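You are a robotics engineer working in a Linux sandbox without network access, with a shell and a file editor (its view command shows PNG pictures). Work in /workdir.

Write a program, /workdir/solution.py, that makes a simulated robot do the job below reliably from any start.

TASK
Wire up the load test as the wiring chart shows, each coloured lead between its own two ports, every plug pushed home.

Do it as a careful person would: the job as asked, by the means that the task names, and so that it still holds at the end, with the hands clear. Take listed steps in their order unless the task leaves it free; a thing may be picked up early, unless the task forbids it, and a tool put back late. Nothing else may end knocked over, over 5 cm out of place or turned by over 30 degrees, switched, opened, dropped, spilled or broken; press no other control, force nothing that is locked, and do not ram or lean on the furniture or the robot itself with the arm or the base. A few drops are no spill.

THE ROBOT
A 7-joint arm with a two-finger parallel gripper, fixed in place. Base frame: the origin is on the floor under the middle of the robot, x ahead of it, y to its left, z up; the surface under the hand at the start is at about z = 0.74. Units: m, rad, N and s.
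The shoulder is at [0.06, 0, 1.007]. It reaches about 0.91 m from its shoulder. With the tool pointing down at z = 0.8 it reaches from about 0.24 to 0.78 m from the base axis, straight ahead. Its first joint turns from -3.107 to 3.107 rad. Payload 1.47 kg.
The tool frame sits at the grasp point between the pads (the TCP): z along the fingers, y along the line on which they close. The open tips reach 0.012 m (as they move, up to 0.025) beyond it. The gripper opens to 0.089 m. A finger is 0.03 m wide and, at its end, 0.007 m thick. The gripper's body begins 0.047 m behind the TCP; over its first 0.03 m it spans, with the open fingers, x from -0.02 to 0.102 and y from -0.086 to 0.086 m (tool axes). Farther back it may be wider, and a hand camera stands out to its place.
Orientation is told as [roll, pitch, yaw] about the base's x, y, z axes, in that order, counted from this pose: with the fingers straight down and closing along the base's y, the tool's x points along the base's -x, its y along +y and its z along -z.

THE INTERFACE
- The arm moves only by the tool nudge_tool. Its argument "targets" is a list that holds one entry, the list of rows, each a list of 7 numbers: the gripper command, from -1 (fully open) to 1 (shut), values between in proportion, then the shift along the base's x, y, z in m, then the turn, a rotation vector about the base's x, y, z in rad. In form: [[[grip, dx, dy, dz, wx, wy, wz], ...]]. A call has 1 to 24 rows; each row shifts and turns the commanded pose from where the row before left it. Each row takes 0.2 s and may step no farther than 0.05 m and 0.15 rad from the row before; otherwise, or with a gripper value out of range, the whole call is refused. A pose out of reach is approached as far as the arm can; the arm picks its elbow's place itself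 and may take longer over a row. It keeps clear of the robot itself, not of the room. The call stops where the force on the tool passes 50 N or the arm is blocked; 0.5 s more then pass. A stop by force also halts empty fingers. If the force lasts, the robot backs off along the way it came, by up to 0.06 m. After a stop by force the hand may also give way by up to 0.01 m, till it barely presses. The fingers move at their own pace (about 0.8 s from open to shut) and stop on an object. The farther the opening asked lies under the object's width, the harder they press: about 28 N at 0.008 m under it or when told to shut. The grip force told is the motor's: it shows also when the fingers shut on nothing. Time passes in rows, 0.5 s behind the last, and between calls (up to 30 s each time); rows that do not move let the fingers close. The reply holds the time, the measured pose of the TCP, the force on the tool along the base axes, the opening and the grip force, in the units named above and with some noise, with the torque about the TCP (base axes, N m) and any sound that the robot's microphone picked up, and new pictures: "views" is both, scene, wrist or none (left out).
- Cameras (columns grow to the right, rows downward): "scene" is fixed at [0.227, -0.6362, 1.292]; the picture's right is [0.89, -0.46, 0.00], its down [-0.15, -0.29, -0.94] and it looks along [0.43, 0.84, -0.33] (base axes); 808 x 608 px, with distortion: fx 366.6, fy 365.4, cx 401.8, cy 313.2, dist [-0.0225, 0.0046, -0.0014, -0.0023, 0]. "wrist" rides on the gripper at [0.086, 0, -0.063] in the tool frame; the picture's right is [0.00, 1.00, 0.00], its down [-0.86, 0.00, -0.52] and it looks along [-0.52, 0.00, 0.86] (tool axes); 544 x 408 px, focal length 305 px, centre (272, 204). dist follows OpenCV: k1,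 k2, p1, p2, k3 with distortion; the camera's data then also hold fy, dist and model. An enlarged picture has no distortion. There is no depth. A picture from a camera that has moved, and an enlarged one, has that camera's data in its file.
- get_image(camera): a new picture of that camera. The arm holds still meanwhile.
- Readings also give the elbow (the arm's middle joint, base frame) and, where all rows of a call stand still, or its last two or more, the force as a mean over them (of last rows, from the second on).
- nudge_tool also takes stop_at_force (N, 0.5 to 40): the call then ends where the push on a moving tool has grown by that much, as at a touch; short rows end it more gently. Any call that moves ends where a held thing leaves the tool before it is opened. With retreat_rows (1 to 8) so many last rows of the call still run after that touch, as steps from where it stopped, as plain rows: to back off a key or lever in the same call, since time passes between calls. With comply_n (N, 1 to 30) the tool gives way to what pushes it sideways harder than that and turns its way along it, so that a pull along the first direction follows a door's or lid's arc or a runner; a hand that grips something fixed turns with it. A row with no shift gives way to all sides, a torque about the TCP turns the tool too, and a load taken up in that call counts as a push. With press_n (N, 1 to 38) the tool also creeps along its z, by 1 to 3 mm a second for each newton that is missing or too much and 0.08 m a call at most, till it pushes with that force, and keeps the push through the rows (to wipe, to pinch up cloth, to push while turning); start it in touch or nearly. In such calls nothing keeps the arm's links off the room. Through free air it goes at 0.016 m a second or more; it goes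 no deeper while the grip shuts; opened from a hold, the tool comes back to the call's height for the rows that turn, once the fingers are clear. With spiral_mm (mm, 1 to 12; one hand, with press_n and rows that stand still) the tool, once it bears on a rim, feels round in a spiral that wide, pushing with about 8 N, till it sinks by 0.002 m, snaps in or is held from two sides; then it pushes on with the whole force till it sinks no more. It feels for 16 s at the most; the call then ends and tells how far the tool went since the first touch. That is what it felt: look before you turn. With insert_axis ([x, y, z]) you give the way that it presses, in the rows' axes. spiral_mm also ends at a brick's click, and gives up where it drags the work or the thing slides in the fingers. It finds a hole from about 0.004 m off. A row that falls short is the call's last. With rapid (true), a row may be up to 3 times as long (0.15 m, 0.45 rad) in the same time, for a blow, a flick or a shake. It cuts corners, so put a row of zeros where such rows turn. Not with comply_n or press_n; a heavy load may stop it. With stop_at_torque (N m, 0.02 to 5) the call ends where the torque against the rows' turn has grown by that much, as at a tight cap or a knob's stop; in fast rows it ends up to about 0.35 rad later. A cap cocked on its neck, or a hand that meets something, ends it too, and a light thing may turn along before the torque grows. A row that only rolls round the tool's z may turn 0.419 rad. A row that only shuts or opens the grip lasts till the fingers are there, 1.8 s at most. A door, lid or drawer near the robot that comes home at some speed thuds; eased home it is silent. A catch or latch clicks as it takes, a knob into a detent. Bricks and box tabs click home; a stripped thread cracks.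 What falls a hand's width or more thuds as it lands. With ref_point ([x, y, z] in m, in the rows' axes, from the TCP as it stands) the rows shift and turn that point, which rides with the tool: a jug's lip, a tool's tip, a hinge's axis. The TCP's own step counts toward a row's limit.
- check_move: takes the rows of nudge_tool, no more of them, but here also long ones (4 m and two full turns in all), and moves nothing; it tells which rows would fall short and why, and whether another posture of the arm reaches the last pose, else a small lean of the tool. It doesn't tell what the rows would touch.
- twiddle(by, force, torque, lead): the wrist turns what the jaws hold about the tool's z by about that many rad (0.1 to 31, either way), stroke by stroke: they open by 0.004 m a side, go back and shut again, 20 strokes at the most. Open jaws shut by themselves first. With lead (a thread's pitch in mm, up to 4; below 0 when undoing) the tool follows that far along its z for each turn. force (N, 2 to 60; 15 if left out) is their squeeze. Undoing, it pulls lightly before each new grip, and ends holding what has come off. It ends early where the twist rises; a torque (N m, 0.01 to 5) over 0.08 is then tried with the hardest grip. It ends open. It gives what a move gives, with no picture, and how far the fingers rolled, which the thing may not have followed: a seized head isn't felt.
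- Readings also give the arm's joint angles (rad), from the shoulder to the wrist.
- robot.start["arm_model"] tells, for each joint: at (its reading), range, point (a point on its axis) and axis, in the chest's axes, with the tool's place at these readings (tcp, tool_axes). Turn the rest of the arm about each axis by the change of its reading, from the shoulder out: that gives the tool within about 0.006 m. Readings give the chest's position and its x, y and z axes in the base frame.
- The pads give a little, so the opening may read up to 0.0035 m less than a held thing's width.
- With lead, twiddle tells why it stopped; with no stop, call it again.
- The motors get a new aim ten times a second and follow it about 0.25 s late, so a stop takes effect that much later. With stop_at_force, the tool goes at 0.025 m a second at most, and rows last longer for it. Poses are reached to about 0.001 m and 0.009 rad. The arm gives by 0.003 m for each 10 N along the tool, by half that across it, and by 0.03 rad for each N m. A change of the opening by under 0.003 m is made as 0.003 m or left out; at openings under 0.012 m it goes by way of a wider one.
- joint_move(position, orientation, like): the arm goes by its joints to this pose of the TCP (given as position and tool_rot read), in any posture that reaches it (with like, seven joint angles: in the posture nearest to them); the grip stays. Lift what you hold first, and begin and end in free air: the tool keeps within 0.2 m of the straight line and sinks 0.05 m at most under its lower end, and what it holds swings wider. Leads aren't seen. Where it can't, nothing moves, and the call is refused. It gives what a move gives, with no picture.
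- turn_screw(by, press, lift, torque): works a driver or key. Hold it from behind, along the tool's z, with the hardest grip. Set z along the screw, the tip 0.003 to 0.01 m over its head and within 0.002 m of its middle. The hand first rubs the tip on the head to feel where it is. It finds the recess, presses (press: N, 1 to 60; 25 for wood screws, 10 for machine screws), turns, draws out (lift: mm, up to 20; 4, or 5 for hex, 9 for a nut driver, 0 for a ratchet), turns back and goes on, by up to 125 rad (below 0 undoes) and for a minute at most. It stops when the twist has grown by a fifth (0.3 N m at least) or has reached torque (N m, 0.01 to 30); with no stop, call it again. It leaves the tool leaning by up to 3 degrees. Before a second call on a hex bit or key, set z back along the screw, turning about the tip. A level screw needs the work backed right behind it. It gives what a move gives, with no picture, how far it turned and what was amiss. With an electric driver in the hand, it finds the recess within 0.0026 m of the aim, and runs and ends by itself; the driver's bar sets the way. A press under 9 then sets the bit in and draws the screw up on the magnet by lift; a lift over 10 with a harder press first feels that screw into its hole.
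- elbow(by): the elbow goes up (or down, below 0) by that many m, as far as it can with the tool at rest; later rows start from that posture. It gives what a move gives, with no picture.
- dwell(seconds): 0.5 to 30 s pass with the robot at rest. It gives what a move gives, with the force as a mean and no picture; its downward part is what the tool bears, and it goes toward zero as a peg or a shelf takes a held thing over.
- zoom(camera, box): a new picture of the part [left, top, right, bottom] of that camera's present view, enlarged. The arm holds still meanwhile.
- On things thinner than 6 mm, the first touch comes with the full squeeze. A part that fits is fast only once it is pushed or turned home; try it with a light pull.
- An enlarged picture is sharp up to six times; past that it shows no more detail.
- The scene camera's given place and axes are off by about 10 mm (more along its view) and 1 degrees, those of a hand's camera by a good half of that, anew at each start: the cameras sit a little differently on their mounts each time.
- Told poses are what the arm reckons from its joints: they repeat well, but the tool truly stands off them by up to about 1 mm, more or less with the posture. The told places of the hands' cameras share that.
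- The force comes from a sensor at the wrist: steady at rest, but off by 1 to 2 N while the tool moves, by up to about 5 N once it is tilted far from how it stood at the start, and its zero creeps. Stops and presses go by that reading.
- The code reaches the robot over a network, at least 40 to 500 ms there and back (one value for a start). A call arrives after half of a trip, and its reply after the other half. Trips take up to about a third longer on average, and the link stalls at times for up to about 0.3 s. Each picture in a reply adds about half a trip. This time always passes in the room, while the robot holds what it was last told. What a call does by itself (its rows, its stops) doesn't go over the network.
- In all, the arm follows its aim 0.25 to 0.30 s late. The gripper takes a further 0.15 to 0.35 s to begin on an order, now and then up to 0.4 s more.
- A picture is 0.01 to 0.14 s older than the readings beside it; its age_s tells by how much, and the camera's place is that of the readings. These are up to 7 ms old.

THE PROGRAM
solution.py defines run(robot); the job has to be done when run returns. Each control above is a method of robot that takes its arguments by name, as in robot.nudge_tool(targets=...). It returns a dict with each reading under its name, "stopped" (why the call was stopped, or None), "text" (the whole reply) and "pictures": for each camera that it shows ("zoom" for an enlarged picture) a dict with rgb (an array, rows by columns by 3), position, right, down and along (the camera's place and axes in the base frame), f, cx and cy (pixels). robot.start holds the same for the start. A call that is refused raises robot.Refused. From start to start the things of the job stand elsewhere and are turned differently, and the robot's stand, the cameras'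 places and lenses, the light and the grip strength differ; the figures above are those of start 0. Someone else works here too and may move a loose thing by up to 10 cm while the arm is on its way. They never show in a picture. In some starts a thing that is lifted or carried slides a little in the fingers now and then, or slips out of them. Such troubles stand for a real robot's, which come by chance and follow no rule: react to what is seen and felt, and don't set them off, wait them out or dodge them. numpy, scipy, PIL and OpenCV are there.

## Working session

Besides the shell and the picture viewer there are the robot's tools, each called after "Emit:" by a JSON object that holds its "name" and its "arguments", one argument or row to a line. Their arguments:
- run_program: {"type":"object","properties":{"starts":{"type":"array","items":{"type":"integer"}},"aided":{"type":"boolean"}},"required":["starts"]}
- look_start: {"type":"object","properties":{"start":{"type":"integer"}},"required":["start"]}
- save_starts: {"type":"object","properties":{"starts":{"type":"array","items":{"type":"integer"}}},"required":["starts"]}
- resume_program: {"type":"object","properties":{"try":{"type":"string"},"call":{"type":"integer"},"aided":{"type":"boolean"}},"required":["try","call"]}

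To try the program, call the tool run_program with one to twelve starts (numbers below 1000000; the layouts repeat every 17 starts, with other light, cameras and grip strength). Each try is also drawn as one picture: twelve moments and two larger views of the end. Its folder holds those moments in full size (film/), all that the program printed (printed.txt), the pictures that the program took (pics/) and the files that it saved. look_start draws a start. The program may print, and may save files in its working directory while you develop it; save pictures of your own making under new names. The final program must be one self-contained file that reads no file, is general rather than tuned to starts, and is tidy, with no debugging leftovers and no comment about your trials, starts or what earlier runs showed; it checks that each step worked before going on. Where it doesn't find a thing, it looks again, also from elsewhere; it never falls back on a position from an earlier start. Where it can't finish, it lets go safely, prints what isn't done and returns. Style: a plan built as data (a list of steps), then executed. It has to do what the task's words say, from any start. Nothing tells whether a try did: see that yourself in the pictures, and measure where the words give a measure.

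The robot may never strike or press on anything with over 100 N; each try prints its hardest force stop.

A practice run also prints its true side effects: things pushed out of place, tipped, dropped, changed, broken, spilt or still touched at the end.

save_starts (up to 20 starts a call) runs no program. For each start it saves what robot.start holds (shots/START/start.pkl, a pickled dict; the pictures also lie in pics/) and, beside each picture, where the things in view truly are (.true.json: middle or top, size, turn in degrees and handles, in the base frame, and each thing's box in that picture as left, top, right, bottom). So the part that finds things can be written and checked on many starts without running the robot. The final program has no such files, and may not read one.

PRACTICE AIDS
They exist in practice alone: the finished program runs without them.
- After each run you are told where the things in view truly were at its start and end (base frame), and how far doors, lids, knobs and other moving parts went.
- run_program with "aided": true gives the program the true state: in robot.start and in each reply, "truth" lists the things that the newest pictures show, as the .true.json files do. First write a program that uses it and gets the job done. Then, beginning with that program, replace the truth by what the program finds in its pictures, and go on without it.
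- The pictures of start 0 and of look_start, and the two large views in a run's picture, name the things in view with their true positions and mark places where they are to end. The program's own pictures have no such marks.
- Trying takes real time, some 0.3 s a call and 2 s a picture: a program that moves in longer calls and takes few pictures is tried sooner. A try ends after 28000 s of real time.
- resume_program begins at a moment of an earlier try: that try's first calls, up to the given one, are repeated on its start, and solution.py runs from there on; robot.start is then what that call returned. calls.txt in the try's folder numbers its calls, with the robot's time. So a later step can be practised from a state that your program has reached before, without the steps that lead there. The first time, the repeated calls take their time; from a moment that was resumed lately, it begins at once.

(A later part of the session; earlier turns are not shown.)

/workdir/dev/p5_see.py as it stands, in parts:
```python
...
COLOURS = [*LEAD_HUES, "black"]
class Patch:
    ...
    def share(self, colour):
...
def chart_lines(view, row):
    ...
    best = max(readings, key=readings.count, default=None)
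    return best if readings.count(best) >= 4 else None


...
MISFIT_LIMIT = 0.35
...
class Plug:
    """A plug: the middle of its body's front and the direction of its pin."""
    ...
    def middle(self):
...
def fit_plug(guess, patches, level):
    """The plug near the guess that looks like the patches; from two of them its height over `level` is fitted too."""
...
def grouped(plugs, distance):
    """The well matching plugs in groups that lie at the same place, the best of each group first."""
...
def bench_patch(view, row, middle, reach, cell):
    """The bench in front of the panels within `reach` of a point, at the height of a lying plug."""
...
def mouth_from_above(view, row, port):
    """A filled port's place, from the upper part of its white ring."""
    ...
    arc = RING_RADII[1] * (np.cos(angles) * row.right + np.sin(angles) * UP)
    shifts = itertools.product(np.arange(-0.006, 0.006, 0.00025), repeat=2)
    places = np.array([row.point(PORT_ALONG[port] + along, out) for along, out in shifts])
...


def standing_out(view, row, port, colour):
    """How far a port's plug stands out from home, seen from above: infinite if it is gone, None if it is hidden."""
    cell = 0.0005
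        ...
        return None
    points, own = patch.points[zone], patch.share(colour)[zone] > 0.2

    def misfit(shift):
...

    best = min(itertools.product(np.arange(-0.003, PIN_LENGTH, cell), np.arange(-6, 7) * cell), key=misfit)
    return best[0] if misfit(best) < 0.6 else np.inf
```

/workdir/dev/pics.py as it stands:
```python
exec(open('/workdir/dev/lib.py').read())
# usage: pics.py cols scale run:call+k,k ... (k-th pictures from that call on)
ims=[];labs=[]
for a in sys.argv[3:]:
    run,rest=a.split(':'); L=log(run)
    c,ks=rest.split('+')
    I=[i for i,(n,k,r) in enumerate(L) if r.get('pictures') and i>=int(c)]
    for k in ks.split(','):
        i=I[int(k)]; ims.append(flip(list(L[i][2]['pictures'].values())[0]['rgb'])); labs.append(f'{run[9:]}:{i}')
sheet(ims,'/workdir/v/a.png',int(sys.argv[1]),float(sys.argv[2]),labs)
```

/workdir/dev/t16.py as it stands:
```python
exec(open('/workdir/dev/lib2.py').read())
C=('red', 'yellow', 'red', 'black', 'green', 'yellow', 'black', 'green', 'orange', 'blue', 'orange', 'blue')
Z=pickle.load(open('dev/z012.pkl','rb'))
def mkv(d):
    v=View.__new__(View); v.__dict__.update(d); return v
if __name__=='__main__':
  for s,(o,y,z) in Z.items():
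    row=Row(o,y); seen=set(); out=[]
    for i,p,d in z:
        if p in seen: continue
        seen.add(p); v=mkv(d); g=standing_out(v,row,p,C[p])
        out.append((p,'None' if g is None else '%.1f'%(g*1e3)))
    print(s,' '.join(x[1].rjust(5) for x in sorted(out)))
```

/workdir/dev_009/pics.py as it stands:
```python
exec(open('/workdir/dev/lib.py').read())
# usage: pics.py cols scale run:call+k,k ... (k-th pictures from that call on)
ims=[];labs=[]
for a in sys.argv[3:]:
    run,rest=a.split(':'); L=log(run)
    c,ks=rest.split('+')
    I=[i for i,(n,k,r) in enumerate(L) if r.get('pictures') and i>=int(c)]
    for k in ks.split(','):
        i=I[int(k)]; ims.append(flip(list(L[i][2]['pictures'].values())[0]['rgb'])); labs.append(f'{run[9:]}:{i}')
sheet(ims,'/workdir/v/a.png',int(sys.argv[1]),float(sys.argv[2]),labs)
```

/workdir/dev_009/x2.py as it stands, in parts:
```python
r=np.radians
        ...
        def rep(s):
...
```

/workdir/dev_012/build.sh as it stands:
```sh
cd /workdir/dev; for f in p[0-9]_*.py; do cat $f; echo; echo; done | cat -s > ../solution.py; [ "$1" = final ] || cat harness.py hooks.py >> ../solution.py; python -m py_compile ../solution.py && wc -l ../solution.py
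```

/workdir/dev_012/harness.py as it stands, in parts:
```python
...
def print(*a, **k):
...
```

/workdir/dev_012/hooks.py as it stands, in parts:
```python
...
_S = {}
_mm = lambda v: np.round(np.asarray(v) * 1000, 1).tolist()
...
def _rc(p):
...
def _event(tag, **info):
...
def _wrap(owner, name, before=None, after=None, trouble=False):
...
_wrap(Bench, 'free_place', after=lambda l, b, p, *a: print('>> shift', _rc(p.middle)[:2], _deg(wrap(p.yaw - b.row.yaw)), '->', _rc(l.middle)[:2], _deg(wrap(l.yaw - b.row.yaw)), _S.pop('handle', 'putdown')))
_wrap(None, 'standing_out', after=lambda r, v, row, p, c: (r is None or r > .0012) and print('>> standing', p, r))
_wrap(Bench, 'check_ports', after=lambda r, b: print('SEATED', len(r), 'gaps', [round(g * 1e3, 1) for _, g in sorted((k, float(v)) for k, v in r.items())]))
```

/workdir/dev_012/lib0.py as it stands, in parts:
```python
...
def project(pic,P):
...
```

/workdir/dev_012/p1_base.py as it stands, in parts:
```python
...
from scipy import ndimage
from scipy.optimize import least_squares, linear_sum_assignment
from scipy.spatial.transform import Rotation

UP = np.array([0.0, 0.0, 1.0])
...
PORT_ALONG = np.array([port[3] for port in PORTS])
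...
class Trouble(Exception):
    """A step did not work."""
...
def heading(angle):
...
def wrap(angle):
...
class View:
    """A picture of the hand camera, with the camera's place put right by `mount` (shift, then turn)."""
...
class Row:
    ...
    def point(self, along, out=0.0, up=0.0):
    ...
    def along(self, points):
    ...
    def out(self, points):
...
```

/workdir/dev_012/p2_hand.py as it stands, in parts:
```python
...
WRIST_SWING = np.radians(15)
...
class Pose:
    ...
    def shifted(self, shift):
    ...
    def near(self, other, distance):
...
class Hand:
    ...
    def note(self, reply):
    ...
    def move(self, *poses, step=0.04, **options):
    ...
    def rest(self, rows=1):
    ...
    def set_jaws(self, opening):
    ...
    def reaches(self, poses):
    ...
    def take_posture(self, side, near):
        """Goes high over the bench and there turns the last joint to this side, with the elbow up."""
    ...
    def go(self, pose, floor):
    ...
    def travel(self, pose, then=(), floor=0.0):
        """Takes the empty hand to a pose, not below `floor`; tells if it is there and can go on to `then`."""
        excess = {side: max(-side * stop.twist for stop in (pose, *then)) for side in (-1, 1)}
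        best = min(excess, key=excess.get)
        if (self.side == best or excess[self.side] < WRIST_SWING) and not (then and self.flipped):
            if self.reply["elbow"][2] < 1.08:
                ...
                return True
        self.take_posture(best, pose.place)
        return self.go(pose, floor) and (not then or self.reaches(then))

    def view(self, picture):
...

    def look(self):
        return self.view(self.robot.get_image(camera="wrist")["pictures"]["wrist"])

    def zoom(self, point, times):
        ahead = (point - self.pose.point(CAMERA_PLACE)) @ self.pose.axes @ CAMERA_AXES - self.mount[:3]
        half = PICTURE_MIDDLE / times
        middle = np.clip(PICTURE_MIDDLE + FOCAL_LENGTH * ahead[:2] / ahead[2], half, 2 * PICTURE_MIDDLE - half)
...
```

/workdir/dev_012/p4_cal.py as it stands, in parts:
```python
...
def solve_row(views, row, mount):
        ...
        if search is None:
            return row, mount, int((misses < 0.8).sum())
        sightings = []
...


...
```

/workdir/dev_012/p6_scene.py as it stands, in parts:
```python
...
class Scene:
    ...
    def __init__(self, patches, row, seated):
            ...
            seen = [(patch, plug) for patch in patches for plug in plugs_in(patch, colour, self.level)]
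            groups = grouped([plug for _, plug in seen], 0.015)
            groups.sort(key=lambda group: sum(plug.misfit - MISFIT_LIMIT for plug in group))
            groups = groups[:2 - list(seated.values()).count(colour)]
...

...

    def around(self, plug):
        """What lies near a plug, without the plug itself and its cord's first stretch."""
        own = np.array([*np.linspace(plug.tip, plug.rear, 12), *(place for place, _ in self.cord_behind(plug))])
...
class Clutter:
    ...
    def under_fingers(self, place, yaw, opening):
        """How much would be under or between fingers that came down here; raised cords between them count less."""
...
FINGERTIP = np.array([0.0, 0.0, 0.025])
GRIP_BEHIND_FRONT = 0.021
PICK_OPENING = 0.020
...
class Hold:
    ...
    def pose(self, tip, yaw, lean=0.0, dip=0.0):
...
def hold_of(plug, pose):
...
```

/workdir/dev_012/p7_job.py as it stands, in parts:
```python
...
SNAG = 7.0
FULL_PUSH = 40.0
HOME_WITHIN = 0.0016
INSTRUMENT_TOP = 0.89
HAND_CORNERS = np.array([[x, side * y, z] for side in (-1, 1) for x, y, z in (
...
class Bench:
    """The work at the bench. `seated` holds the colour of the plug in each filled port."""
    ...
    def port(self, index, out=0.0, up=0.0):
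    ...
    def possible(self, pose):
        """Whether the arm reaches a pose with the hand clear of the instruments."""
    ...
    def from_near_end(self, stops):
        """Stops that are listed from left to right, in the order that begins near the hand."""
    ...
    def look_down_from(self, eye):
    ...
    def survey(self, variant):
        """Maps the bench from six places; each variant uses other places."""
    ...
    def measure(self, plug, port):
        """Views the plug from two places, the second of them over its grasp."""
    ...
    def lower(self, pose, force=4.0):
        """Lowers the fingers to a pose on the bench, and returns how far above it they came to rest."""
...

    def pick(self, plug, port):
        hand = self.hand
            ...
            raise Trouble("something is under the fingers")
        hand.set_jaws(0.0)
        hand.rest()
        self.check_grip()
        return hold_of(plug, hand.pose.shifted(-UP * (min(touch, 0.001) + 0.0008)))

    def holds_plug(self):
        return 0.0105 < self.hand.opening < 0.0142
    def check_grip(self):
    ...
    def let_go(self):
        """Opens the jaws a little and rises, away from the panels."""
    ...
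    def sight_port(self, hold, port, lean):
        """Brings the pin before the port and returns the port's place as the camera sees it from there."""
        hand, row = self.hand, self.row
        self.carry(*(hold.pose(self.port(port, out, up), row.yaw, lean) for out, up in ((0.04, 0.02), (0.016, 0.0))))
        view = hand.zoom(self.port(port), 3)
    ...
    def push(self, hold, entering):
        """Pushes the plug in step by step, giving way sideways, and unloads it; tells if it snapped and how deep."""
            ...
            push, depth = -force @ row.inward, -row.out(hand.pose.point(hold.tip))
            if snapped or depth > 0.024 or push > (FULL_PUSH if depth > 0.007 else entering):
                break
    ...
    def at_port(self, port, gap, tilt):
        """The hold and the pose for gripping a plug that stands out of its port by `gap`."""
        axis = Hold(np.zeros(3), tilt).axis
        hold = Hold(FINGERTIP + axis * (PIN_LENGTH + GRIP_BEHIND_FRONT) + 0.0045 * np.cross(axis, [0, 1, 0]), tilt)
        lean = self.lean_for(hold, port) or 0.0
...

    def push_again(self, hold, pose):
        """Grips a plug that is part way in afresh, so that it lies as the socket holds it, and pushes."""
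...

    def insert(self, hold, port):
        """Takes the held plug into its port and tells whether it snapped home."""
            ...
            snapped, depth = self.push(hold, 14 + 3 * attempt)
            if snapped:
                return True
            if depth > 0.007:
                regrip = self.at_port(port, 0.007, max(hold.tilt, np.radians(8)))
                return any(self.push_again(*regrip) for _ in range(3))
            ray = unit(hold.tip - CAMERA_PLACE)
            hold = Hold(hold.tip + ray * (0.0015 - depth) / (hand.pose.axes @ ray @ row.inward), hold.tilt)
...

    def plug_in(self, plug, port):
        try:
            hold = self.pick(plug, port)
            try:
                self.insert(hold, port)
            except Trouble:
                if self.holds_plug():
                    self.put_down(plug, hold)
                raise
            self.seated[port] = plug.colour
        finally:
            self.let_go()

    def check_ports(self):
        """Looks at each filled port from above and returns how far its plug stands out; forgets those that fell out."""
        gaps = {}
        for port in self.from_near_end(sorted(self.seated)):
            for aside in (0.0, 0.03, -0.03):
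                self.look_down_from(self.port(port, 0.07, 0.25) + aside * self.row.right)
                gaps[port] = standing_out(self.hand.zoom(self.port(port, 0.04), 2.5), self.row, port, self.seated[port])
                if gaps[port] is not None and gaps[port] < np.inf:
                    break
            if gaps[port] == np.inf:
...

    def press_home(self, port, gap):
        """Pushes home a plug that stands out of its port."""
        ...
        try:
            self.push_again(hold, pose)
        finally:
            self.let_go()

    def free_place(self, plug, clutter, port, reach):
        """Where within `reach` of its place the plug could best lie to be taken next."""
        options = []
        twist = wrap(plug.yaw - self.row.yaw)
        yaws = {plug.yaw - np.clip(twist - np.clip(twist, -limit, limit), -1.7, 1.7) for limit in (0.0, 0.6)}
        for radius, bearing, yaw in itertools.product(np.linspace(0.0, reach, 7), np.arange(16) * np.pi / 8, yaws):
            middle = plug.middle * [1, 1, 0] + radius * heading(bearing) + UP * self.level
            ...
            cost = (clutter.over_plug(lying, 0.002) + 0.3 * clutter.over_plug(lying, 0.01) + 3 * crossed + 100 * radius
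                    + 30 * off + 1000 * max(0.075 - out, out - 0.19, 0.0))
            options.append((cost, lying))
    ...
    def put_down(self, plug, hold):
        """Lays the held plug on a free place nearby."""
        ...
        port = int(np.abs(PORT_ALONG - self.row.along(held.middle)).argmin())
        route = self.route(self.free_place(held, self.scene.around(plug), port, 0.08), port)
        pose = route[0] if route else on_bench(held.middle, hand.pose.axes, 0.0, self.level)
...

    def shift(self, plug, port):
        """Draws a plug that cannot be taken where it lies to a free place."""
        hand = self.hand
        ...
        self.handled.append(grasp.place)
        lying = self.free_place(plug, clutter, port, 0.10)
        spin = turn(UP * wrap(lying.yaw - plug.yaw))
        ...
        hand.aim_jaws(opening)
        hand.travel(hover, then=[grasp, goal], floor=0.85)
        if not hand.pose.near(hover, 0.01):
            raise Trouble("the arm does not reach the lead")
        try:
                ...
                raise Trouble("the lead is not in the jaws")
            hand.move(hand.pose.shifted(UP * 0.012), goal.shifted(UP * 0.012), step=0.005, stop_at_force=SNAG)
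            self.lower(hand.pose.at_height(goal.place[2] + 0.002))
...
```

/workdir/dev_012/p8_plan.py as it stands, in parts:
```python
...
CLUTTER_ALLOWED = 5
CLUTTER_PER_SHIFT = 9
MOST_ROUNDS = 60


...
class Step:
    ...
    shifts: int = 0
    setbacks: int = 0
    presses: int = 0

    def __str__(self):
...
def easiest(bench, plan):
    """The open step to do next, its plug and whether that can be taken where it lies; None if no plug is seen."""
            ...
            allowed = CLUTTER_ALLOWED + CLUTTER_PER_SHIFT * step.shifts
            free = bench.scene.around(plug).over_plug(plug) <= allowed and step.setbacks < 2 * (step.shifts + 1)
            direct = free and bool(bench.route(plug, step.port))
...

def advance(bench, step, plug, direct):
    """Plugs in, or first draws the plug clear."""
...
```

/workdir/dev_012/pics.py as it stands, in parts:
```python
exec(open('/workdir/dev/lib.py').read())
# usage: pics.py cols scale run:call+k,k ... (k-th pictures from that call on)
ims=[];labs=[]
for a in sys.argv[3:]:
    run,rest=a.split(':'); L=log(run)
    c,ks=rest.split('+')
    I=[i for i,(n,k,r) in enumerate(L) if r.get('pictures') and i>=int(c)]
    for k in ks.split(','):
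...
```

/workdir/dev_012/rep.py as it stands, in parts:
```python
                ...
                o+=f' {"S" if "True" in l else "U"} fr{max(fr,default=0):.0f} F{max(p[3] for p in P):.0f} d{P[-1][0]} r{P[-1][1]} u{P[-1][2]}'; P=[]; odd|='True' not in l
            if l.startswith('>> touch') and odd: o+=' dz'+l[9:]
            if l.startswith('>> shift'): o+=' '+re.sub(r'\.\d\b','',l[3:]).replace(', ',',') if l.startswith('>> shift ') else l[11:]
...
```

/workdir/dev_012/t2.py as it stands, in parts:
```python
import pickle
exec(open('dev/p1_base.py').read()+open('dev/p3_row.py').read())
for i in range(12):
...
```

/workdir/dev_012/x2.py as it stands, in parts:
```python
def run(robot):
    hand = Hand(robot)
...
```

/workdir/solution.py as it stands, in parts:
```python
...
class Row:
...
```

View /workdir/v/a.png

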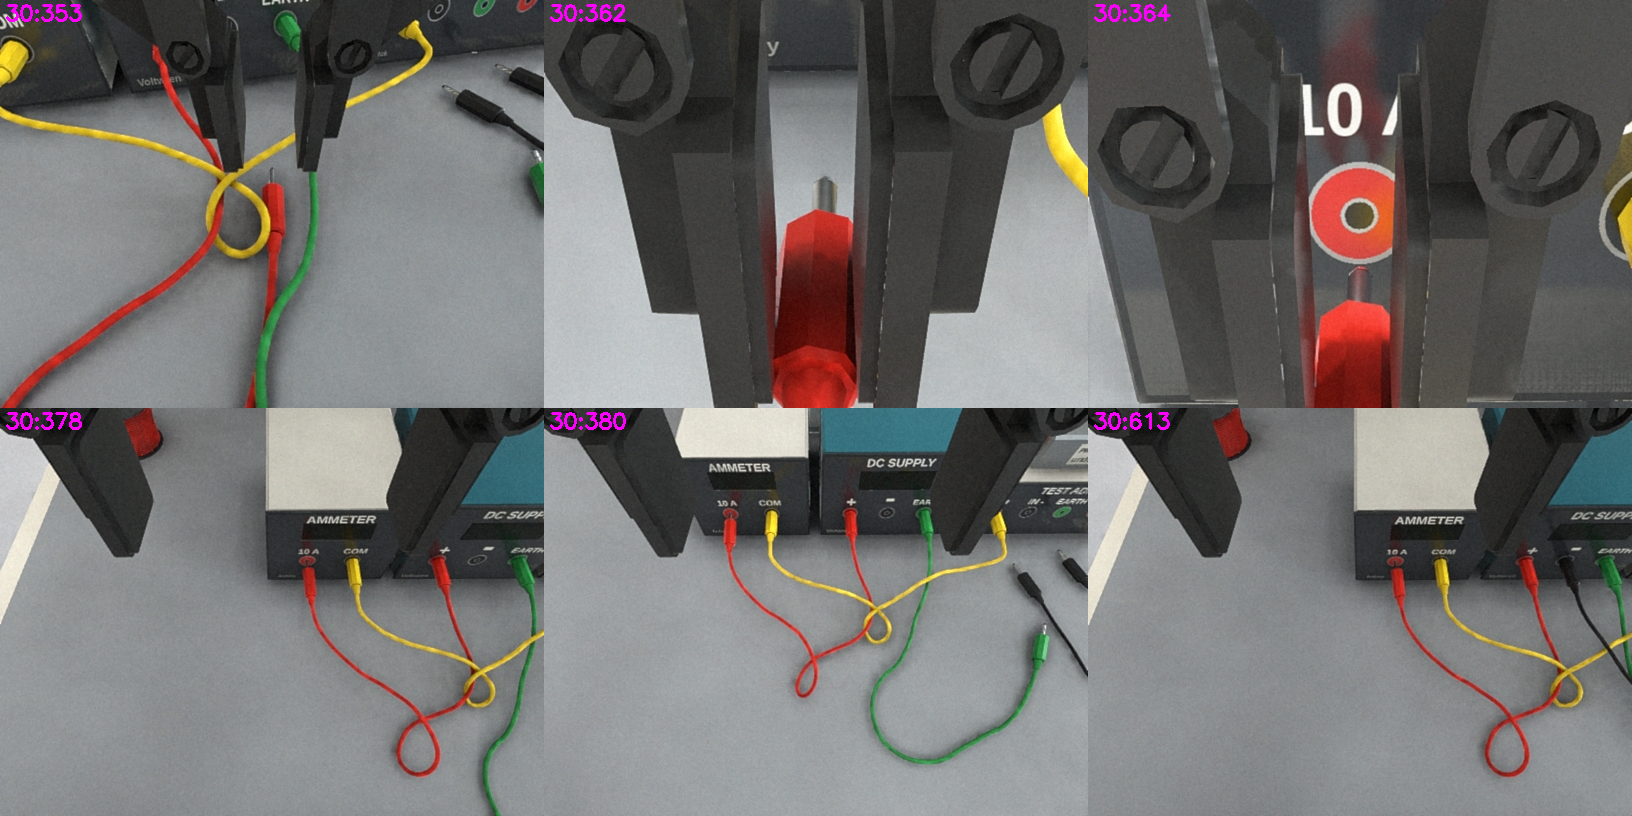

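```bash
cd /workdir; python - <<'EOF'
def sub(path, *pairs):
    s=open(path).read()
    for a,b in pairs:
        assert s.count(a)==1,(path,a,s.count(a))
        s=s.replace(a,b)
    open(path,'w').write(s)
def between(path,a,b):
    s=open(path).read(); i=s.index(a); return s[i:s.index(b,i) if b else None]

sub('dev/p1_base.py',("from scipy.optimize import least_squares, linear_sum_assignment\n","from scipy.optimize import least_squares\nfrom scipy.sparse.csgraph import dijkstra\n"))
sub('dev/p2_hand.py',
("""        best = min(excess, key=excess.get)
""","""        best, other = sorted(excess, key=excess.get)
"""),
("""        self.take_posture(best, pose.place)
        return self.go(pose, floor) and (not then or self.reaches(then))
""","""        for side in [best, other] if then and excess[other] < 2 * WRIST_SWING else [best]:
            self.take_posture(side, pose.place)
            if self.go(pose, floor) and (not then or self.reaches(then)):
                return True
        return False

    def settle(self):
        self.note(self.robot.dwell(seconds=0.5))
"""),
("""    def look(self):
""","""    def look(self):
        self.settle()
"""),
("""    def zoom(self, point, times):
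""","""    def zoom(self, point, times):
        self.settle()
"""))
sub('dev/p4_cal.py',("int((misses < 0.8).sum())","int((misses < 1.5).sum())"))
sub('dev/p5_see.py',
('''    """How far a port's plug stands out from home, seen from above: infinite if it is gone, None if it is hidden."""''',
 '''    """How far a port's plug stands out from home, seen from above; None if it is not seen there."""'''),
("""    points, own = patch.points[zone], patch.share(colour)[zone] > 0.2
""","""    own = (patch.cover > 0.2) & ((patch.colour == COLOURS.index("black")) == (colour == "black"))
    points, own = patch.points[zone], own[zone]
"""),
("else np.inf","else None"))
sub('dev/p6_scene.py',
("""            groups = grouped([plug for _, plug in seen], 0.015)
""","""            groups = grouped([plug for _, plug in seen if row.out(plug.middle) > 0.015], 0.015)
"""),
('''    def around(self, plug):
''','''    def cord_end(self, colour, start):
        """A plug guessed at the end of this colour's cord that is farthest along it from `start`, or None."""
        points = self.points[self.colours == colour][::2] * [1, 1, 0] + UP * self.level
        if len(points) < 20:
            return None
        gaps = np.linalg.norm(points[:, None] - points, axis=-1)
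        lengths = dijkstra(gaps * (gaps < 0.025), indices=np.linalg.norm(points - start, axis=1).argmin())
        end = np.nan_to_num(lengths, posinf=-1.0).argmax()
        way = points[end] - points[gaps[end] < 0.04].mean(axis=0)
        return Plug(colour, points[end], heading(np.arctan2(way[1], way[0])))

    def around(self, plug):
'''))
P='dev/p7_job.py'
sub(P,
("HOME_WITHIN = 0.0016\n",""),
(between(P,"    def pick(self","    def holds_plug"),'''    def straddle(self, plug, grasp):
        """Lowers the fingers beside a plug, or ahead of it where that is freer; returns the touch's height and place."""
        hand, clutter = self.hand, self.scene.around(plug)
        spot, way = plug.front - GRIP_BEHIND_FRONT * plug.axis, heading(plug.yaw)
        landings = [ahead for ahead in (0.0, 0.012, 0.024, 0.036) if self.possible(grasp.shifted(ahead * way))]
        landings.sort(key=lambda ahead: clutter.under_fingers(spot + ahead * way, plug.yaw, PICK_OPENING) + 400 * ahead)
        for ahead, allowed in [(ahead, 0.003) for ahead in landings] + [(0.0, 0.005)]:
            if (touch := self.lower(grasp.shifted(ahead * way))) < allowed:
                return touch, ahead
            hand.move(hand.pose.shifted(UP * 0.02))
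        raise Trouble("something is under the fingers")

    def brush_back(self, plug, distance):
        """Slides the fingers back along a plug, sweeping aside what lies next to it; returns the plug as it then lies."""
        hand, way = self.hand, heading(plug.yaw)
        for _ in range(2):
            end = hand.pose.shifted(-distance * way)
            hand.move(hand.pose.shifted(UP * 0.0007), end.shifted(UP * 0.0007), end, step=0.002, stop_at_force=SNAG)
            seen = fit_plug(plug, [bench_patch(hand.look(), self.row, plug.middle, 0.07, 0.0005)], plug.middle[2])
            plug = seen if seen.misfit < MISFIT_LIMIT else plug
            distance = (hand.pose.point(FINGERTIP) - plug.front) @ way + GRIP_BEHIND_FRONT
            if not 0.005 < distance < 0.03:
                break
        return plug

    def pick(self, plug, port):
        hand = self.hand
        plug = self.measure(plug, port)
        route = self.route(plug, port)
        if not route:
            raise Trouble("the arm cannot take the plug from where it lies")
        touch, ahead = self.straddle(plug, route[0])
        if ahead:
            plug = self.brush_back(plug, ahead)
        hand.set_jaws(0.0)
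        hand.rest()
        self.check_grip()
        return hold_of(plug, hand.pose.shifted(-UP * (min(touch, 0.001) + 0.0008)))

'''),
("depth > 0.024 or","depth > 0.03 or"),
("+ 0.0045 * np.cross(axis, [0, 1, 0]), tilt)","+ 0.011 * np.cross(axis, [0, 1, 0]), tilt)"),
("""        hand.set_jaws(0.0)
        self.check_grip()
        return self.push(hold, FULL_PUSH)[0]
""","""        hand.set_jaws(0.0)
        if hand.opening < 0.003:
            del self.seated[port]
        self.check_grip()
        return self.push(hold, FULL_PUSH)[0]
"""),
("def push_again(self, hold, pose):","def push_again(self, port, hold, pose):"),
(between(P,"    def insert(self","        hand, row = self.hand, self.row\n        lean"),'''    def insert(self, colour, hold, port):
        """Takes the held plug into its port."""
'''),
("""            if snapped:
                return True
            if depth > 0.007:
                regrip = self.at_port(port, 0.007, max(hold.tilt, np.radians(8)))
                return any(self.push_again(*regrip) for _ in range(3))
""","""            if snapped or depth > 0.007 or not self.holds_plug():
                self.seated[port] = colour
                if not snapped and self.holds_plug():
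                    self.push_again(port, *self.at_port(port, 0.007, max(hold.tilt, np.radians(8))))
                return
"""),
(between(P,"    def plug_in(self","    def press_home"),'''    def plug_in(self, plug, port):
        try:
            hold = self.pick(plug, port)
            try:
                self.insert(plug.colour, hold, port)
            except Trouble:
                if self.holds_plug():
                    self.put_down(plug, hold)
                raise
        finally:
            self.let_go()

    def gap_at(self, port):
        """How far a port's plug stands out from home; None if it is not seen there from any of three places."""
        for aside in (0.0, 0.03, -0.03):
            self.look_down_from(self.port(port, 0.07, 0.25) + aside * self.row.right)
            gap = standing_out(self.hand.zoom(self.port(port, 0.04), 2.5), self.row, port, self.seated[port])
            if gap is not None:
                return gap
        return None

'''),
("            self.push_again(hold, pose)\n","            self.push_again(port, hold, pose)\n"),
('''    def free_place(self, plug, clutter, port, reach):
        """Where within `reach` of its place the plug could best lie to be taken next."""
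''','''    def free_place(self, plug, clutter, port, least, most):
        """Where, between these distances from its place, the plug could best lie to be taken next."""
'''),
("np.linspace(0.0, reach, 7)","np.linspace(least, most, 7)"),
("""                    + 30 * off + 1000 *""","""                    + 30 * off + 5 * abs(wrap(yaw - self.row.yaw)) + 1000 *"""),
("self.scene.around(plug), port, 0.08), port)","self.scene.around(plug), port, 0.0, 0.08), port)"),
('''    def shift(self, plug, port):
        """Draws a plug that cannot be taken where it lies to a free place."""''','''    def shift(self, plug, port, lift):
        """Draws a plug that cannot be taken where it lies to a free place, lifting it by `lift` on the way."""'''),
("clutter, port, 0.10)","clutter, port, 0.03, 0.10)"),
("""        hand.travel(hover, then=[grasp, goal], floor=0.85)
        if not hand.pose.near(hover, 0.01):
""","""        if not any(hand.travel(hover, then=stops, floor=0.85) for stops in ([grasp, goal], [grasp])):
"""),
("hand.move(hand.pose.shifted(UP * 0.012), goal.shifted(UP * 0.012),","hand.move(hand.pose.shifted(UP * lift), goal.shifted(UP * lift),"),
)
P='dev/p8_plan.py'
sub(P,
("CLUTTER_PER_SHIFT = 9\nMOST_ROUNDS = 60\n","CLUTTER_PER_SHIFT = 25\nHOME_WITHIN = 0.0028\nMOST_PRESSES = 4\nMOST_ROUNDS = 80\n"),
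("    setbacks: int = 0\n","    setbacks: int = 0\n    misses_here: int = 0\n"),
("step.setbacks < 2 * (step.shifts + 1)","step.misses_here < 2"),
(between(P,"def advance(","def run("),'''def hidden(bench, plan):
    """An open step whose plug is not seen, with the guess at that plug that its cord gives; None if there is none."""
    for step, twin in sorted(itertools.permutations(plan, 2), key=lambda pair: pair[0].shifts):
        if step.colour == twin.colour and step.port not in bench.seated:
            if plug := bench.scene.cord_end(step.colour, bench.port(twin.port)):
                return step, plug, False
    return None


def confirm(bench, step):
    """Looks whether the step's plug is home and presses it again if not; tells if it was left untouched."""
    presses = step.presses
    while step.port in bench.seated:
        gap = bench.gap_at(step.port)
        step.done = gap is not None and gap < HOME_WITHIN
        if step.done or step.presses >= MOST_PRESSES:
            break
        step.presses += 1
        with suppress(Trouble):
            bench.press_home(step.port, 0.007 if gap is None else gap)
    return step.presses == presses


def advance(bench, step, plug, direct):
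    """Plugs in and checks the result, or first draws the plug clear."""
    try:
        if direct:
            step.misses_here += 1
            step.presses = 0
            bench.plug_in(plug, step.port)
        else:
            step.shifts += 1
            step.misses_here = 0
            bench.shift(plug, step.port, 0.012 if step.shifts % 3 else 0.06)
    except Trouble:
        step.setbacks += 1
    confirm(bench, step)


def review(bench, plan):
    """Looks at all plugs once more, since later work may have pulled at them; tells if none had to be touched."""
    return all([confirm(bench, step) for step in bench.from_near_end(plan)])


def execute(bench, plan):
    """Does the steps in the order that the lie of the leads favours, looking at the bench anew before each."""
    blind = 0
    for _ in range(MOST_ROUNDS):
        if len(bench.seated) == len(plan):
            if review(bench, plan):
                return
            continue
        bench.survey(blind)
        choice = easiest(bench, plan)
        blind = 0 if choice else blind + 1
        if blind == 15:
            break
        if choice := choice or blind > 1 and hidden(bench, plan):
            advance(bench, *choice)
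    review(bench, plan)


'''))
H='dev/hooks.py'
sub(H,
(between(H,"_wrap(None, 'standing_out'",None),"""_wrap(Bench, 'gap_at', after=lambda r, b, p: (_S.setdefault('gaps', {}).update({p: r}), print('>> gap', p, None if r is None else _mm(r))))
_wrap(None, 'review', after=lambda r, b, plan: print('SEATED', len(b.seated), 'gaps', [g if g is None else _mm(g) for _, g in sorted(_S.get('gaps', {}).items())]))
_wrap(Bench, 'straddle', after=lambda r, *a: r[1] and print('>> landed', _mm(r[1])))
_wrap(Bench, 'brush_back', after=lambda r, b, p, d: (print('>> brushed', _mm((r.front - p.front) @ p.axis), 'misfit %.2f' % r.misfit, 'g', _mm((r.front - b.hand.pose.point(FINGERTIP)) @ p.axis)), _event('brush', plug=(p.colour, p.front, p.axis))))
_wrap(None, 'hidden', after=lambda r, *a: print('HIDDEN', r and _rc(r[1].front)))
"""))
sub('dev/rep.py',("            if l.startswith('>> touch') and odd","            if l.startswith(('>> landed','>> brushed')): o+=l[2:]; odd=True\n            if l.startswith('>> gap') and ' G' not in o: o+=' G'+l.split()[-1]\n            if l.startswith('>> touch') and odd"))
EOF
bash dev/build.sh; python dev/t16.py; python dev/t13.py | awk 'NR%2==0'; cat dev/x2.py; grep ">> row" runs/012_start{28,30,32,19}/out.txt; grep -n "STEP ('black', 6) shift" -B3 runs/012_start28/out.txt | head -5 | cut -c1-200
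```

```text
1374 ../solution.py
18   1.5   0.5   1.0   0.0   0.0   0.5   1.0   0.0   1.5   0.5   0.5   0.5
19   0.5   0.0   1.5  -0.5   0.0   1.5   0.0   0.0   2.0   0.0   0.5   0.0
21   1.0   0.5   0.5   0.0  -0.5   2.0   1.0   0.0   1.5   1.0   0.5   0.5
23   1.0   0.5   0.5   0.5   0.0   0.5  -0.5   0.5   1.0   0.5   0.5   0.0
24   0.5   1.0   1.0   0.0   0.0   1.0   0.0   0.5   1.5   1.0   0.5   0.5
25   1.0   1.0   0.5   0.0   0.0   1.5   0.0   0.5   0.5   0.5   1.0   0.5
27   0.5   1.5   0.5   0.0   0.0   1.0   0.5   0.5   2.0   1.0   0.5   0.5
29   1.0   1.0   1.0   1.5   0.5   1.5   0.5   0.0   1.0   0.5   1.0   0.5
30   0.5   1.5   2.0   0.0   1.5   1.0   0.0   0.0   0.5   1.0   0.5   0.0
31   1.5   0.5   0.5   0.0   1.5   0.5   0.0   0.0   0.5   0.5   0.5   1.5
32   0.5   1.0   2.0   0.5   0.5   2.0   1.5   0.0   1.5   0.5   0.5   1.0
3 [None, None, 0.5, 0.0, 0.0, None, None, None] 0.6
6 [None, None, 0.5, 0.0, 0.5, None, None, None] 0.6
9 [None, None, 7.5, 0.0, 0.5, None, None, None] 0.6
44 [None, None, 3.5, 8.0, 0.0, None, None, None] 0.6
47 [None, None, 3.5, 8.0, 0.0, None, None, None] 0.6
50 [None, None, 11.0, 8.0, 0.5, None, None, None] 0.6
def run(robot):
    hand = Hand(robot)
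    hand.mount = np.array([-1.5, -3.3, -12.0, 7.4, -11.2, 2.6]) / 1000
    row = Row(np.array([0.604625100412445, 0.4103590157307418, 0.7867298928028872]), 0.0004318601987825361)
    bench = Bench(hand, row)
    plan = make_plan(('red', 'yellow', 'red', 'black', 'green', 'yellow', 'black', 'green', 'orange', 'blue', 'orange', 'blue'))
    bench.seated = {2: 'red', 3: 'black', 4: 'green', 9: 'blue', 10: 'orange'}
    print(confirm(bench, plan)); print(confirm(bench, plan)); print(plan)
    bench.survey(0)
    advance(bench, *easiest(bench, plan))
runs/012_start28/out.txt:>> row [0.17240619413483457, 0.75214196750397, 0.7862790220400726] 0.7874806995139513 mount [-1.1, 4.7, -3.1, -9.8, 12.2, 1.3]
runs/012_start30/out.txt:>> row [0.6041868684787881, 0.41027748288815347, 0.7874257804026462] 0.00045373964663817263 mount [-0.6, 3.3, -2.0, -8.2, -1.9, 5.5]
runs/012_start32/out.txt:>> row [0.24414252967465425, 0.6812674216153417, 0.7861315470365601] 0.7844851134451895 mount [-2.7, 1.7, 1.2, -2.6, 3.2, 3.8]
runs/012_start19/out.txt:>> row [0.24399049386586313, 0.7535511933822134, 0.7867370513540889] 0.7875819403871507 mount [1.7, 0.3, 24.9, -5.3, 8.2, -8.2]
694-   [503] t=869.1 nudge [-50.7  98.1   0.1]  -> [0.0576, 0.6441, 0.9939] [0.002, 0.105, 0.791] F[0.2, 0.2, 0.6] o0.0888 g0.0 q7=-2.129 ez=1.16 
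695-   [504] get_image  
696->> scene 2 + 10 [('blu', 508, 92, 0.14, 29), ('bla', 498, 66, 0.04, 24)]
697:STEP ('black', 6) shift 0
--
```

```bash
cd /workdir; cat > dev/t24.py <<'EOF'
exec(open('/workdir/dev/t13.py').read().split('for i,(n')[0])
ims=[]
for i in (3,9,50):
    v=View(L[i][2]['pictures']['zoom'],m); mo=mouth_from_above(v,row,2); print(row.along(v.place),row.out(v.place),v.place[2],(mo-row.point(PORT_ALONG[2]))*1e3)
    im=bgr(v.rgb); cv2.circle(im,tuple(v.project(mo).round().astype(int)),2,(255,0,255),-1); ims.append(im[::-1,::-1].copy())
sheet(ims,'v/a.png',3,1)
EOF
python dev/t24.py
```

```text
0.1908307881526158 0.06693224887352894 1.036687 [2.49999977e-01 1.07965046e-04 0.00000000e+00]
0.19145056240106822 0.042377564239586704 1.05461186 [ 3.75183506 -4.24838013  0.        ]
0.1908078560657186 0.04153533660177063 1.05450106 [ 3.75183506 -4.24838013  0.        ]
```

View /workdir/v/a.png

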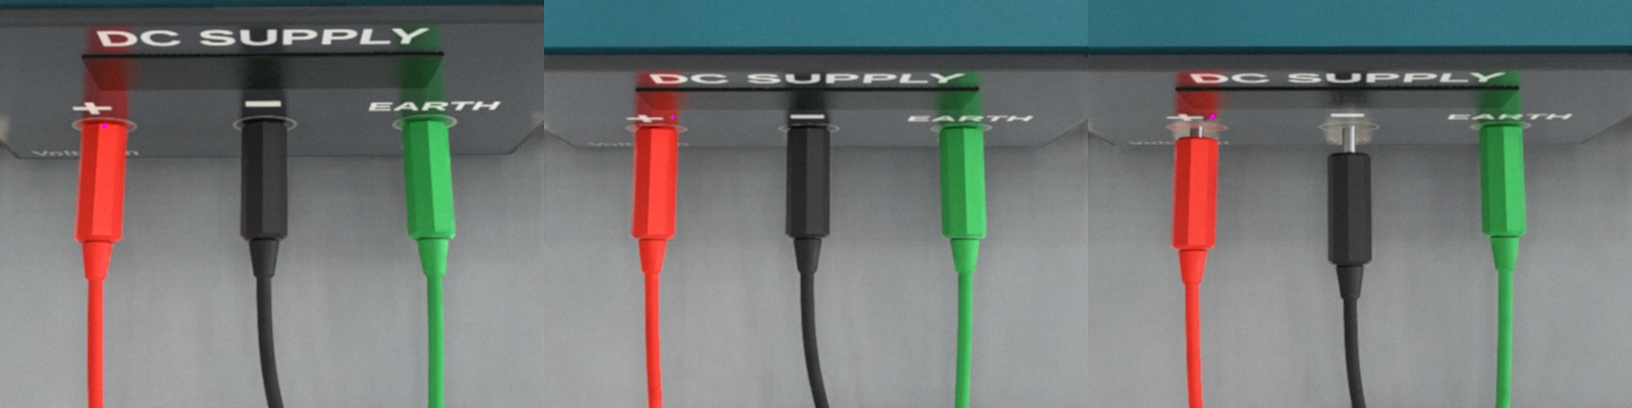

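```bash
cd /workdir; sed -i 's/shifts = itertools.product(np.arange(-0.006, 0.006, 0.00025), repeat=2)/shifts = itertools.product(np.arange(-0.003, 0.003, 0.00025), np.arange(-0.006, 0.006, 0.00025))/' dev/p5_see.py; sed -i 's/self.port(port, 0.07, 0.25) + aside/self.port(port, 0.085, 0.25) + aside/' dev/p7_job.py
cat > dev/mkx.py <<'EOF'
# usage: mkx.py run call [extra seated ports]  -> solution.py that continues from that moment
import sys,pickle,os
run,call=sys.argv[1],int(sys.argv[2])
E=pickle.load(open(f'/workdir/runs/{run}/events.pkl','rb')); e=E[0][2]
seated=[x for x in E if x[0]=='scene' and x[1]<=call+1][-1][2]['seated']
open('/workdir/dev/x2.py','w').write(f'''
def run(robot):
    hand = Hand(robot)
    hand.mount = np.array({e['mount'].tolist()})
    bench = Bench(hand, Row(np.array({e['origin'].tolist()}), {e['yaw']}))
    plan = make_plan(('red', 'yellow', 'red', 'black', 'green', 'yellow', 'black', 'green', 'orange', 'blue', 'orange', 'blue'))
    bench.seated = {seated}
    {sys.argv[3] if len(sys.argv)>3 else 'execute(bench, plan)'}
    print(plan)
''')
os.system('cd /workdir/dev; (for f in p[0-9]_*.py x2.py harness.py hooks.py; do cat $f; echo; echo; done) > ../solution.py; cat x2.py')
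EOF
python dev/mkx.py 012_start28 504
```

```text
def run(robot):
    hand = Hand(robot)
    hand.mount = np.array([-0.0010641687088219626, 0.004715192749494404, -0.003082156232885424, -0.009829334555279342, 0.012166879714028604, 0.001251294134887613])
    bench = Bench(hand, Row(np.array([0.17240619413483457, 0.75214196750397, 0.7862790220400726]), 0.7874806995139513))
    plan = make_plan(('red', 'yellow', 'red', 'black', 'green', 'yellow', 'black', 'green', 'orange', 'blue', 'orange', 'blue'))
    bench.seated = {4: 'green', 2: 'red', 1: 'yellow', 0: 'red', 3: 'black', 7: 'green', 5: 'yellow', 8: 'orange', 11: 'blue', 10: 'orange'}
    execute(bench, plan)
    print(plan)
```

Emit:
{"name": "resume_program", "arguments": {
  "try": "012_start28",
  "call": 503
}}

```text
start 28: the program ran to its end; ended at 4145 s after 2096 calls; force stops 0; side effects: none; picture: runs/013_start28/film.png
truly, at the start (base frame, m): red lead middle [0.163, 0.474, 0.742]; red plug middle [0.183, 0.613, 0.746], turned -25.0 degrees; red plug middle [0.245, 0.592, 0.746], turned -24.0 degrees; yellow lead middle [0.006, 0.553, 0.742]; yellow plug middle [0.051, 0.688, 0.746], turned -32.0 degrees; yellow plug middle [0.109, 0.652, 0.746], turned -32.0 degrees; black lead middle [0.377, 0.259, 0.743]; black plug middle [0.419, 0.395, 0.746], turned -30.0 degrees; black plug middle [0.478, 0.36, 0.746], turned -34.0 degrees; green lead middle [0.215, 0.458, 0.744]; green plug middle [0.34, 0.528, 0.746], turned -75.0 degrees; green plug middle [0.357, 0.461, 0.746], turned -70.0 degrees; orange lead middle [0.442, 0.03, 0.742]; orange plug middle [0.487, 0.165, 0.746], turned -32.0 degrees; orange plug middle [0.545, 0.129, 0.746], turned -32.0 degrees; blue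 lead middle [0.413, 0.203, 0.743]
truly, at the end (base frame, m): red lead middle [0.125, 0.596, 0.761]; red plug middle [0.164, 0.744, 0.786], turned -45.0 degrees; red plug middle [0.267, 0.642, 0.786], turned -45.0 degrees; yellow lead middle [0.215, 0.538, 0.772]; yellow plug middle [0.391, 0.517, 0.786], turned -45.0 degrees; yellow plug middle [0.199, 0.709, 0.786], turned -45.0 degrees; black lead middle [0.298, 0.444, 0.759]; black plug middle [0.299, 0.61, 0.786], turned -45.0 degrees; black plug middle [0.421, 0.487, 0.786], turned -45.0 degrees; green lead middle [0.292, 0.439, 0.756]; green plug middle [0.33, 0.578, 0.786], turned -45.0 degrees; green plug middle [0.45, 0.458, 0.786], turned -45.0 degrees; orange lead middle [0.429, 0.318, 0.76]; orange plug middle [0.48, 0.428, 0.786], turned -45.0 degrees; orange plug middle [0.599, 0.31, 0.786], turned -45.0 degrees; blue lead middle [0.448, 0.295, 0.755]
```

```bash
cd /workdir; python dev/rep.py 013_start28 | cut -c1-220; tail -3 runs/013_start28/out.txt | cut -c1-600
```

```text
== 013_start28 steps 80 shifts 73 SEATED 11 gaps [0.5, 1.0, 0.5, 0.0, 0.5, 1.5, -0.5, 0.5, 1.0, 1.0, 0.5] real 2944
bla6  #19  shift [498,65] -6 -> [558,90] 0 (-1,0.021,17) dz0.8 dz-1.0
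bla6  #50 (555,89,0) y-25 m0.19 landed 36.0 brushed -14.5 misfit 0.32 g 14.7 dz0.6 t8 o12.5 I2 [-9.4,-0.4,-0.0] 2.7 P-0.1,0.2,0.72 S fr25 F25 d14.9 r-0.4 u1.1 G0.5
blu9  #114  shift [367,29] -42 -> [333,110] 0 (-48,0.021,222) dz26.1 something is under the fingers
blu9  #139  shift [366,27] -39 -> [336,97] -34 (-48,0.021,229) dz29.5 something is under the fingers
blu9  #164  shift [362,26] -38 -> [324,118] -34 (-48,0.021,237) dz32.3 something is under the fingers
blu9  #189  shift [364,25] -36 -> [325,117] -34 (-38,0.021,232) dz35.9 something is under the fingers
blu9  #214  shift [364,26] -39 -> [330,107] -34 (-48,0.021,228) dz28.7 something is under the fingers
blu9  #239  shift [362,26] -38 -> [328,108] -34 (-48,0.021,227) dz32.5 something is under the fingers
blu9  #264  shift [363,26] -37 -> [329,107] -34 (-48,0.021,230) dz31.1 something is under the fingers
blu9  #289  shift [362,26] -38 -> [328,107] -34 (-48,0.021,231) dz32.7 something is under the fingers
blu9  #314  shift [364,25] -37 -> [326,118] -34 (-38,0.021,230) dz35.6 something is under the fingers
blu9  #339  shift [364,26] -38 -> [335,97] -34 (-38,0.021,226) dz35.1 something is under the fingers
blu9  #364  shift [364,26] -38 -> [330,108] -34 (-48,0.021,225) dz28.6 something is under the fingers
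blu9  #389  shift [362,26] -37 -> [324,118] -34 (-48,0.021,236) dz29.4 something is under the fingers
blu9  #414  shift [363,27] -37 -> [329,108] -34 (-48,0.021,224) dz29.2 something is under the fingers
blu9  #439  shift [362,27] -36 -> [328,108] -34 (-48,0.021,227) dz29.0 something is under the fingers
blu9  #464  shift [362,27] -37 -> [328,109] -34 (-48,0.021,225) dz29.2 something is under the fingers
blu9  #489  shift [362,27] -37 -> [328,108] -34 (-48,0.021,227) dz30.9 something is under the fingers
blu9  #514  shift [361,27] -36 -> [327,109] -34 (-48,0.021,222) dz27.9 something is under the fingers
blu9  #539  shift [361,27] -36 -> [327,109] -34 (-48,0.021,227) dz25.6 something is under the fingers
blu9  #564  shift [361,27] -36 -> [327,109] -34 (-48,0.021,225) dz31.5 something is under the fingers
blu9  #589  shift [361,27] -35 -> [327,108] -34 (-50,0.021,227) dz34.0 something is under the fingers
blu9  #614  shift [362,27] -34 -> [328,109] -34 (-50,0.021,225) dz34.2 something is under the fingers
blu9  #639  shift [363,27] -33 -> [329,108] -33 (-38,0.021,226) dz26.6 something is under the fingers
blu9  #664  shift [361,28] -35 -> [327,109] -34 (-50,0.021,221) dz32.5 something is under the fingers
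blu9  #689  shift [361,27] -34 -> [327,109] -34 (-50,0.021,226) dz34.7 something is under the fingers
blu9  #714  shift [361,28] -34 -> [327,109] -34 (-50,0.021,222) dz33.7 something is under the fingers
blu9  #739  shift [362,27] -32 -> [328,109] -32 (-28,0.021,222) dz40.0 something is under the fingers
blu9  #764  shift [361,28] -34 -> [327,109] -34 (-50,0.021,224) dz32.4 something is under the fingers
blu9  #789  shift [361,28] -34 -> [327,109] -34 (-38,0.021,224) dz34.1 something is under the fingers
blu9  #814  shift [361,28] -35 -> [327,109] -34 (-50,0.021,222) dz34.5 something is under the fingers
blu9  #839  shift [362,27] -35 -> [328,108] -34 (-38,0.021,225) dz37.8 something is under the fingers
blu9  #864  shift [360,28] -33 -> [326,109] -33 (-28,0.021,228) dz41.8 something is under the fingers
blu9  #889  shift [361,26] -32 -> [327,108] -32 (-50,0.021,230) dz34.6 something is under the fingers
blu9  #914  shift [361,27] -33 -> [327,108] -33 (-50,0.021,230) dz34.2 something is under the fingers
blu9  #939  shift [362,27] -34 -> [328,109] -34 (-38,0.021,225) dz36.9 something is under the fingers
blu9  #964  shift [361,27] -34 -> [328,109] -34 (-50,0.021,223) dz32.0 something is under the fingers
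blu9  #989  shift [360,28] -32 -> [326,109] -32 (-28,0.021,229) dz43.1 something is under the fingers
blu9  #1014  shift [361,27] -32 -> [327,109] -32 (-28,0.021,225) dz42.7 something is under the fingers
blu9  #1039  shift [362,27] -32 -> [328,109] -32 (-50,0.021,225) dz31.1 something is under the fingers
blu9  #1064  shift [361,28] -34 -> [327,109] -34 (-50,0.021,222) dz33.9 something is under the fingers
blu9  #1089  shift [362,28] -34 -> [328,109] -34 (-38,0.021,222) dz35.8 something is under the fingers
blu9  #1114  shift [361,27] -34 -> [327,109] -34 (-50,0.021,226) dz32.8 something is under the fingers
blu9  #1139  shift [362,28] -33 -> [328,109] -33 (-38,0.021,222) dz27.8 something is under the fingers
blu9  #1164  shift [361,28] -34 -> [327,109] -34 (-50,0.021,223) dz34.0 something is under the fingers
blu9  #1189  shift [362,28] -32 -> [328,109] -32 (-28,0.021,222) dz38.4 something is under the fingers
blu9  #1214  shift [361,28] -34 -> [327,109] -34 (-50,0.021,222) dz32.7 something is under the fingers
blu9  #1239  shift [361,28] -33 -> [327,110] -33 (-28,0.021,221) dz39.6 something is under the fingers
blu9  #1264  shift [361,28] -32 -> [327,109] -32 (-28,0.021,226) dz39.7 something is under the fingers
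blu9  #1289  shift [359,28] -32 -> [330,99] -32 (-28,0.021,226) dz41.9 something is under the fingers
blu9  #1314  shift [361,27] -33 -> [327,109] -33 (-50,0.021,226) dz32.9 something is under the fingers
blu9  #1339  shift [362,28] -32 -> [328,109] -32 (-28,0.021,223) dz41.8 something is under the fingers
blu9  #1364  shift [362,27] -33 -> [328,109] -33 (-50,0.021,229) dz32.8 something is under the fingers
blu9  #1389  shift [362,27] -32 -> [324,119] -32 (-48,0.021,234) dz16.3 something is under the fingers
blu9  #1414  shift [362,27] -34 -> [328,108] -34 (-50,0.021,227) dz34.4 something is under the fingers
blu9  #1439  shift [362,26] -31 -> [328,107] -31 (-38,0.021,233) dz27.5 something is under the fingers
blu9  #1464  shift [359,27] -31 -> [330,98] -31 (-28,0.021,232) dz43.2 something is under the fingers
blu9  #1489  shift [359,27] -31 -> [330,98] -31 (-28,0.021,233) dz43.0 something is under the fingers
blu9  #1514  shift [360,27] -29 -> [326,108] -29 (-28,0.021,235) dz42.6 something is under the fingers
blu9  #1539  shift [361,26] -30 -> [327,108] -30 (-28,0.021,234) dz42.5 something is under the fingers
blu9  #1564  shift [360,26] -29 -> [326,108] -29 (-28,0.021,235) dz43.3 something is under the fingers
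blu9  #1589  shift [360,26] -31 -> [326,108] -31 (-28,0.021,234) dz41.5 something is under the fingers
blu9  #1614  shift [361,25] -30 -> [328,107] -30 (-28,0.021,236) dz43.7 something is under the fingers
blu9  #1639  shift [362,26] -30 -> [328,107] -30 (-28,0.021,234) dz42.2 something is under the fingers
blu9  #1664  shift [361,26] -29 -> [327,107] -29 (-28,0.021,236) dz43.0 something is under the fingers
blu9  #1689  shift [360,26] -31 -> [326,108] -31 (-28,0.021,233) dz42.2 something is under the fingers
blu9  #1714  shift [361,26] -29 -> [327,107] -29 (-28,0.021,235) dz42.9 something is under the fingers
blu9  #1739  shift [361,26] -29 -> [327,108] -29 (-28,0.021,235) dz39.7 something is under the fingers
blu9  #1764  shift [359,27] -30 -> [330,98] -30 (-28,0.021,234) dz43.3 something is under the fingers
blu9  #1789  shift [359,26] -30 -> [325,108] -30 (-28,0.021,235) dz43.2 something is under the fingers
blu9  #1814  shift [359,27] -30 -> [325,108] -30 (-28,0.021,233) dz43.1 something is under the fingers
blu9  #1839  shift [360,26] -28 -> [326,108] -28 (-48,0.021,234) dz18.7 something is under the fingers
blu9  #1864  the plug is not where it was seen
blu9  #1892  the plug is not where it was seen
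blu9  #1920  shift [356,29] -28 -> [326,99] -28 (-50,0.021,230) dz34.5 something is under the fingers
blu9  #1945  the plug is not where it was seen
blu9  #1973  the plug is not where it was seen
blu9  #2001  shift [356,28] -27 -> [322,110] -27 (-50,0.021,232) dz34.1 something is under the fingers
blu9  #2026  the plug is not where it was seen
blu9  #2054  G0.5 the plug is not where it was seen
SEATED 11 gaps [0.5, 1.0, 0.5, 0.0, 0.5, 1.5, -0.5, 0.5, 1.0, 1.0, 0.5]
[Step(port=0, colour='red', done=np.True_, shifts=0, setbacks=0, misses_here=0, presses=0), Step(port=1, colour='yellow', done=np.True_, shifts=0, setbacks=0, misses_here=0, presses=0), Step(port=2, colour='red', done=np.True_, shifts=0, setbacks=0, misses_here=0, presses=0), Step(port=3, colour='black', done=np.True_, shifts=0, setbacks=0, misses_here=0, presses=0), Step(port=4, colour='green', done=np.True_, shifts=0, setbacks=0, misses_here=0, presses=0), Step(port=5, colour='yellow', done=np.True_, shifts=0, setbacks=0, misses_here=0, presses=0), Step(port=6, colour='black', done=np.True_,
real 2944.4440393447876
```

```bash
cd /workdir; python dev/pics.py 3 1 013_start28:50+1,2,3,4,5,6,7,8,9; cp v/a.png v/b.png; python dev/t11.py 013_start28:114 | cut -c1-100
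```

```text
013_start28:114 blue 222.0 [[-8, -2, 42], [-6, -3, 44], [-9, -3, 42], [-8, -5, 42], [-11, -7, 42], [
```

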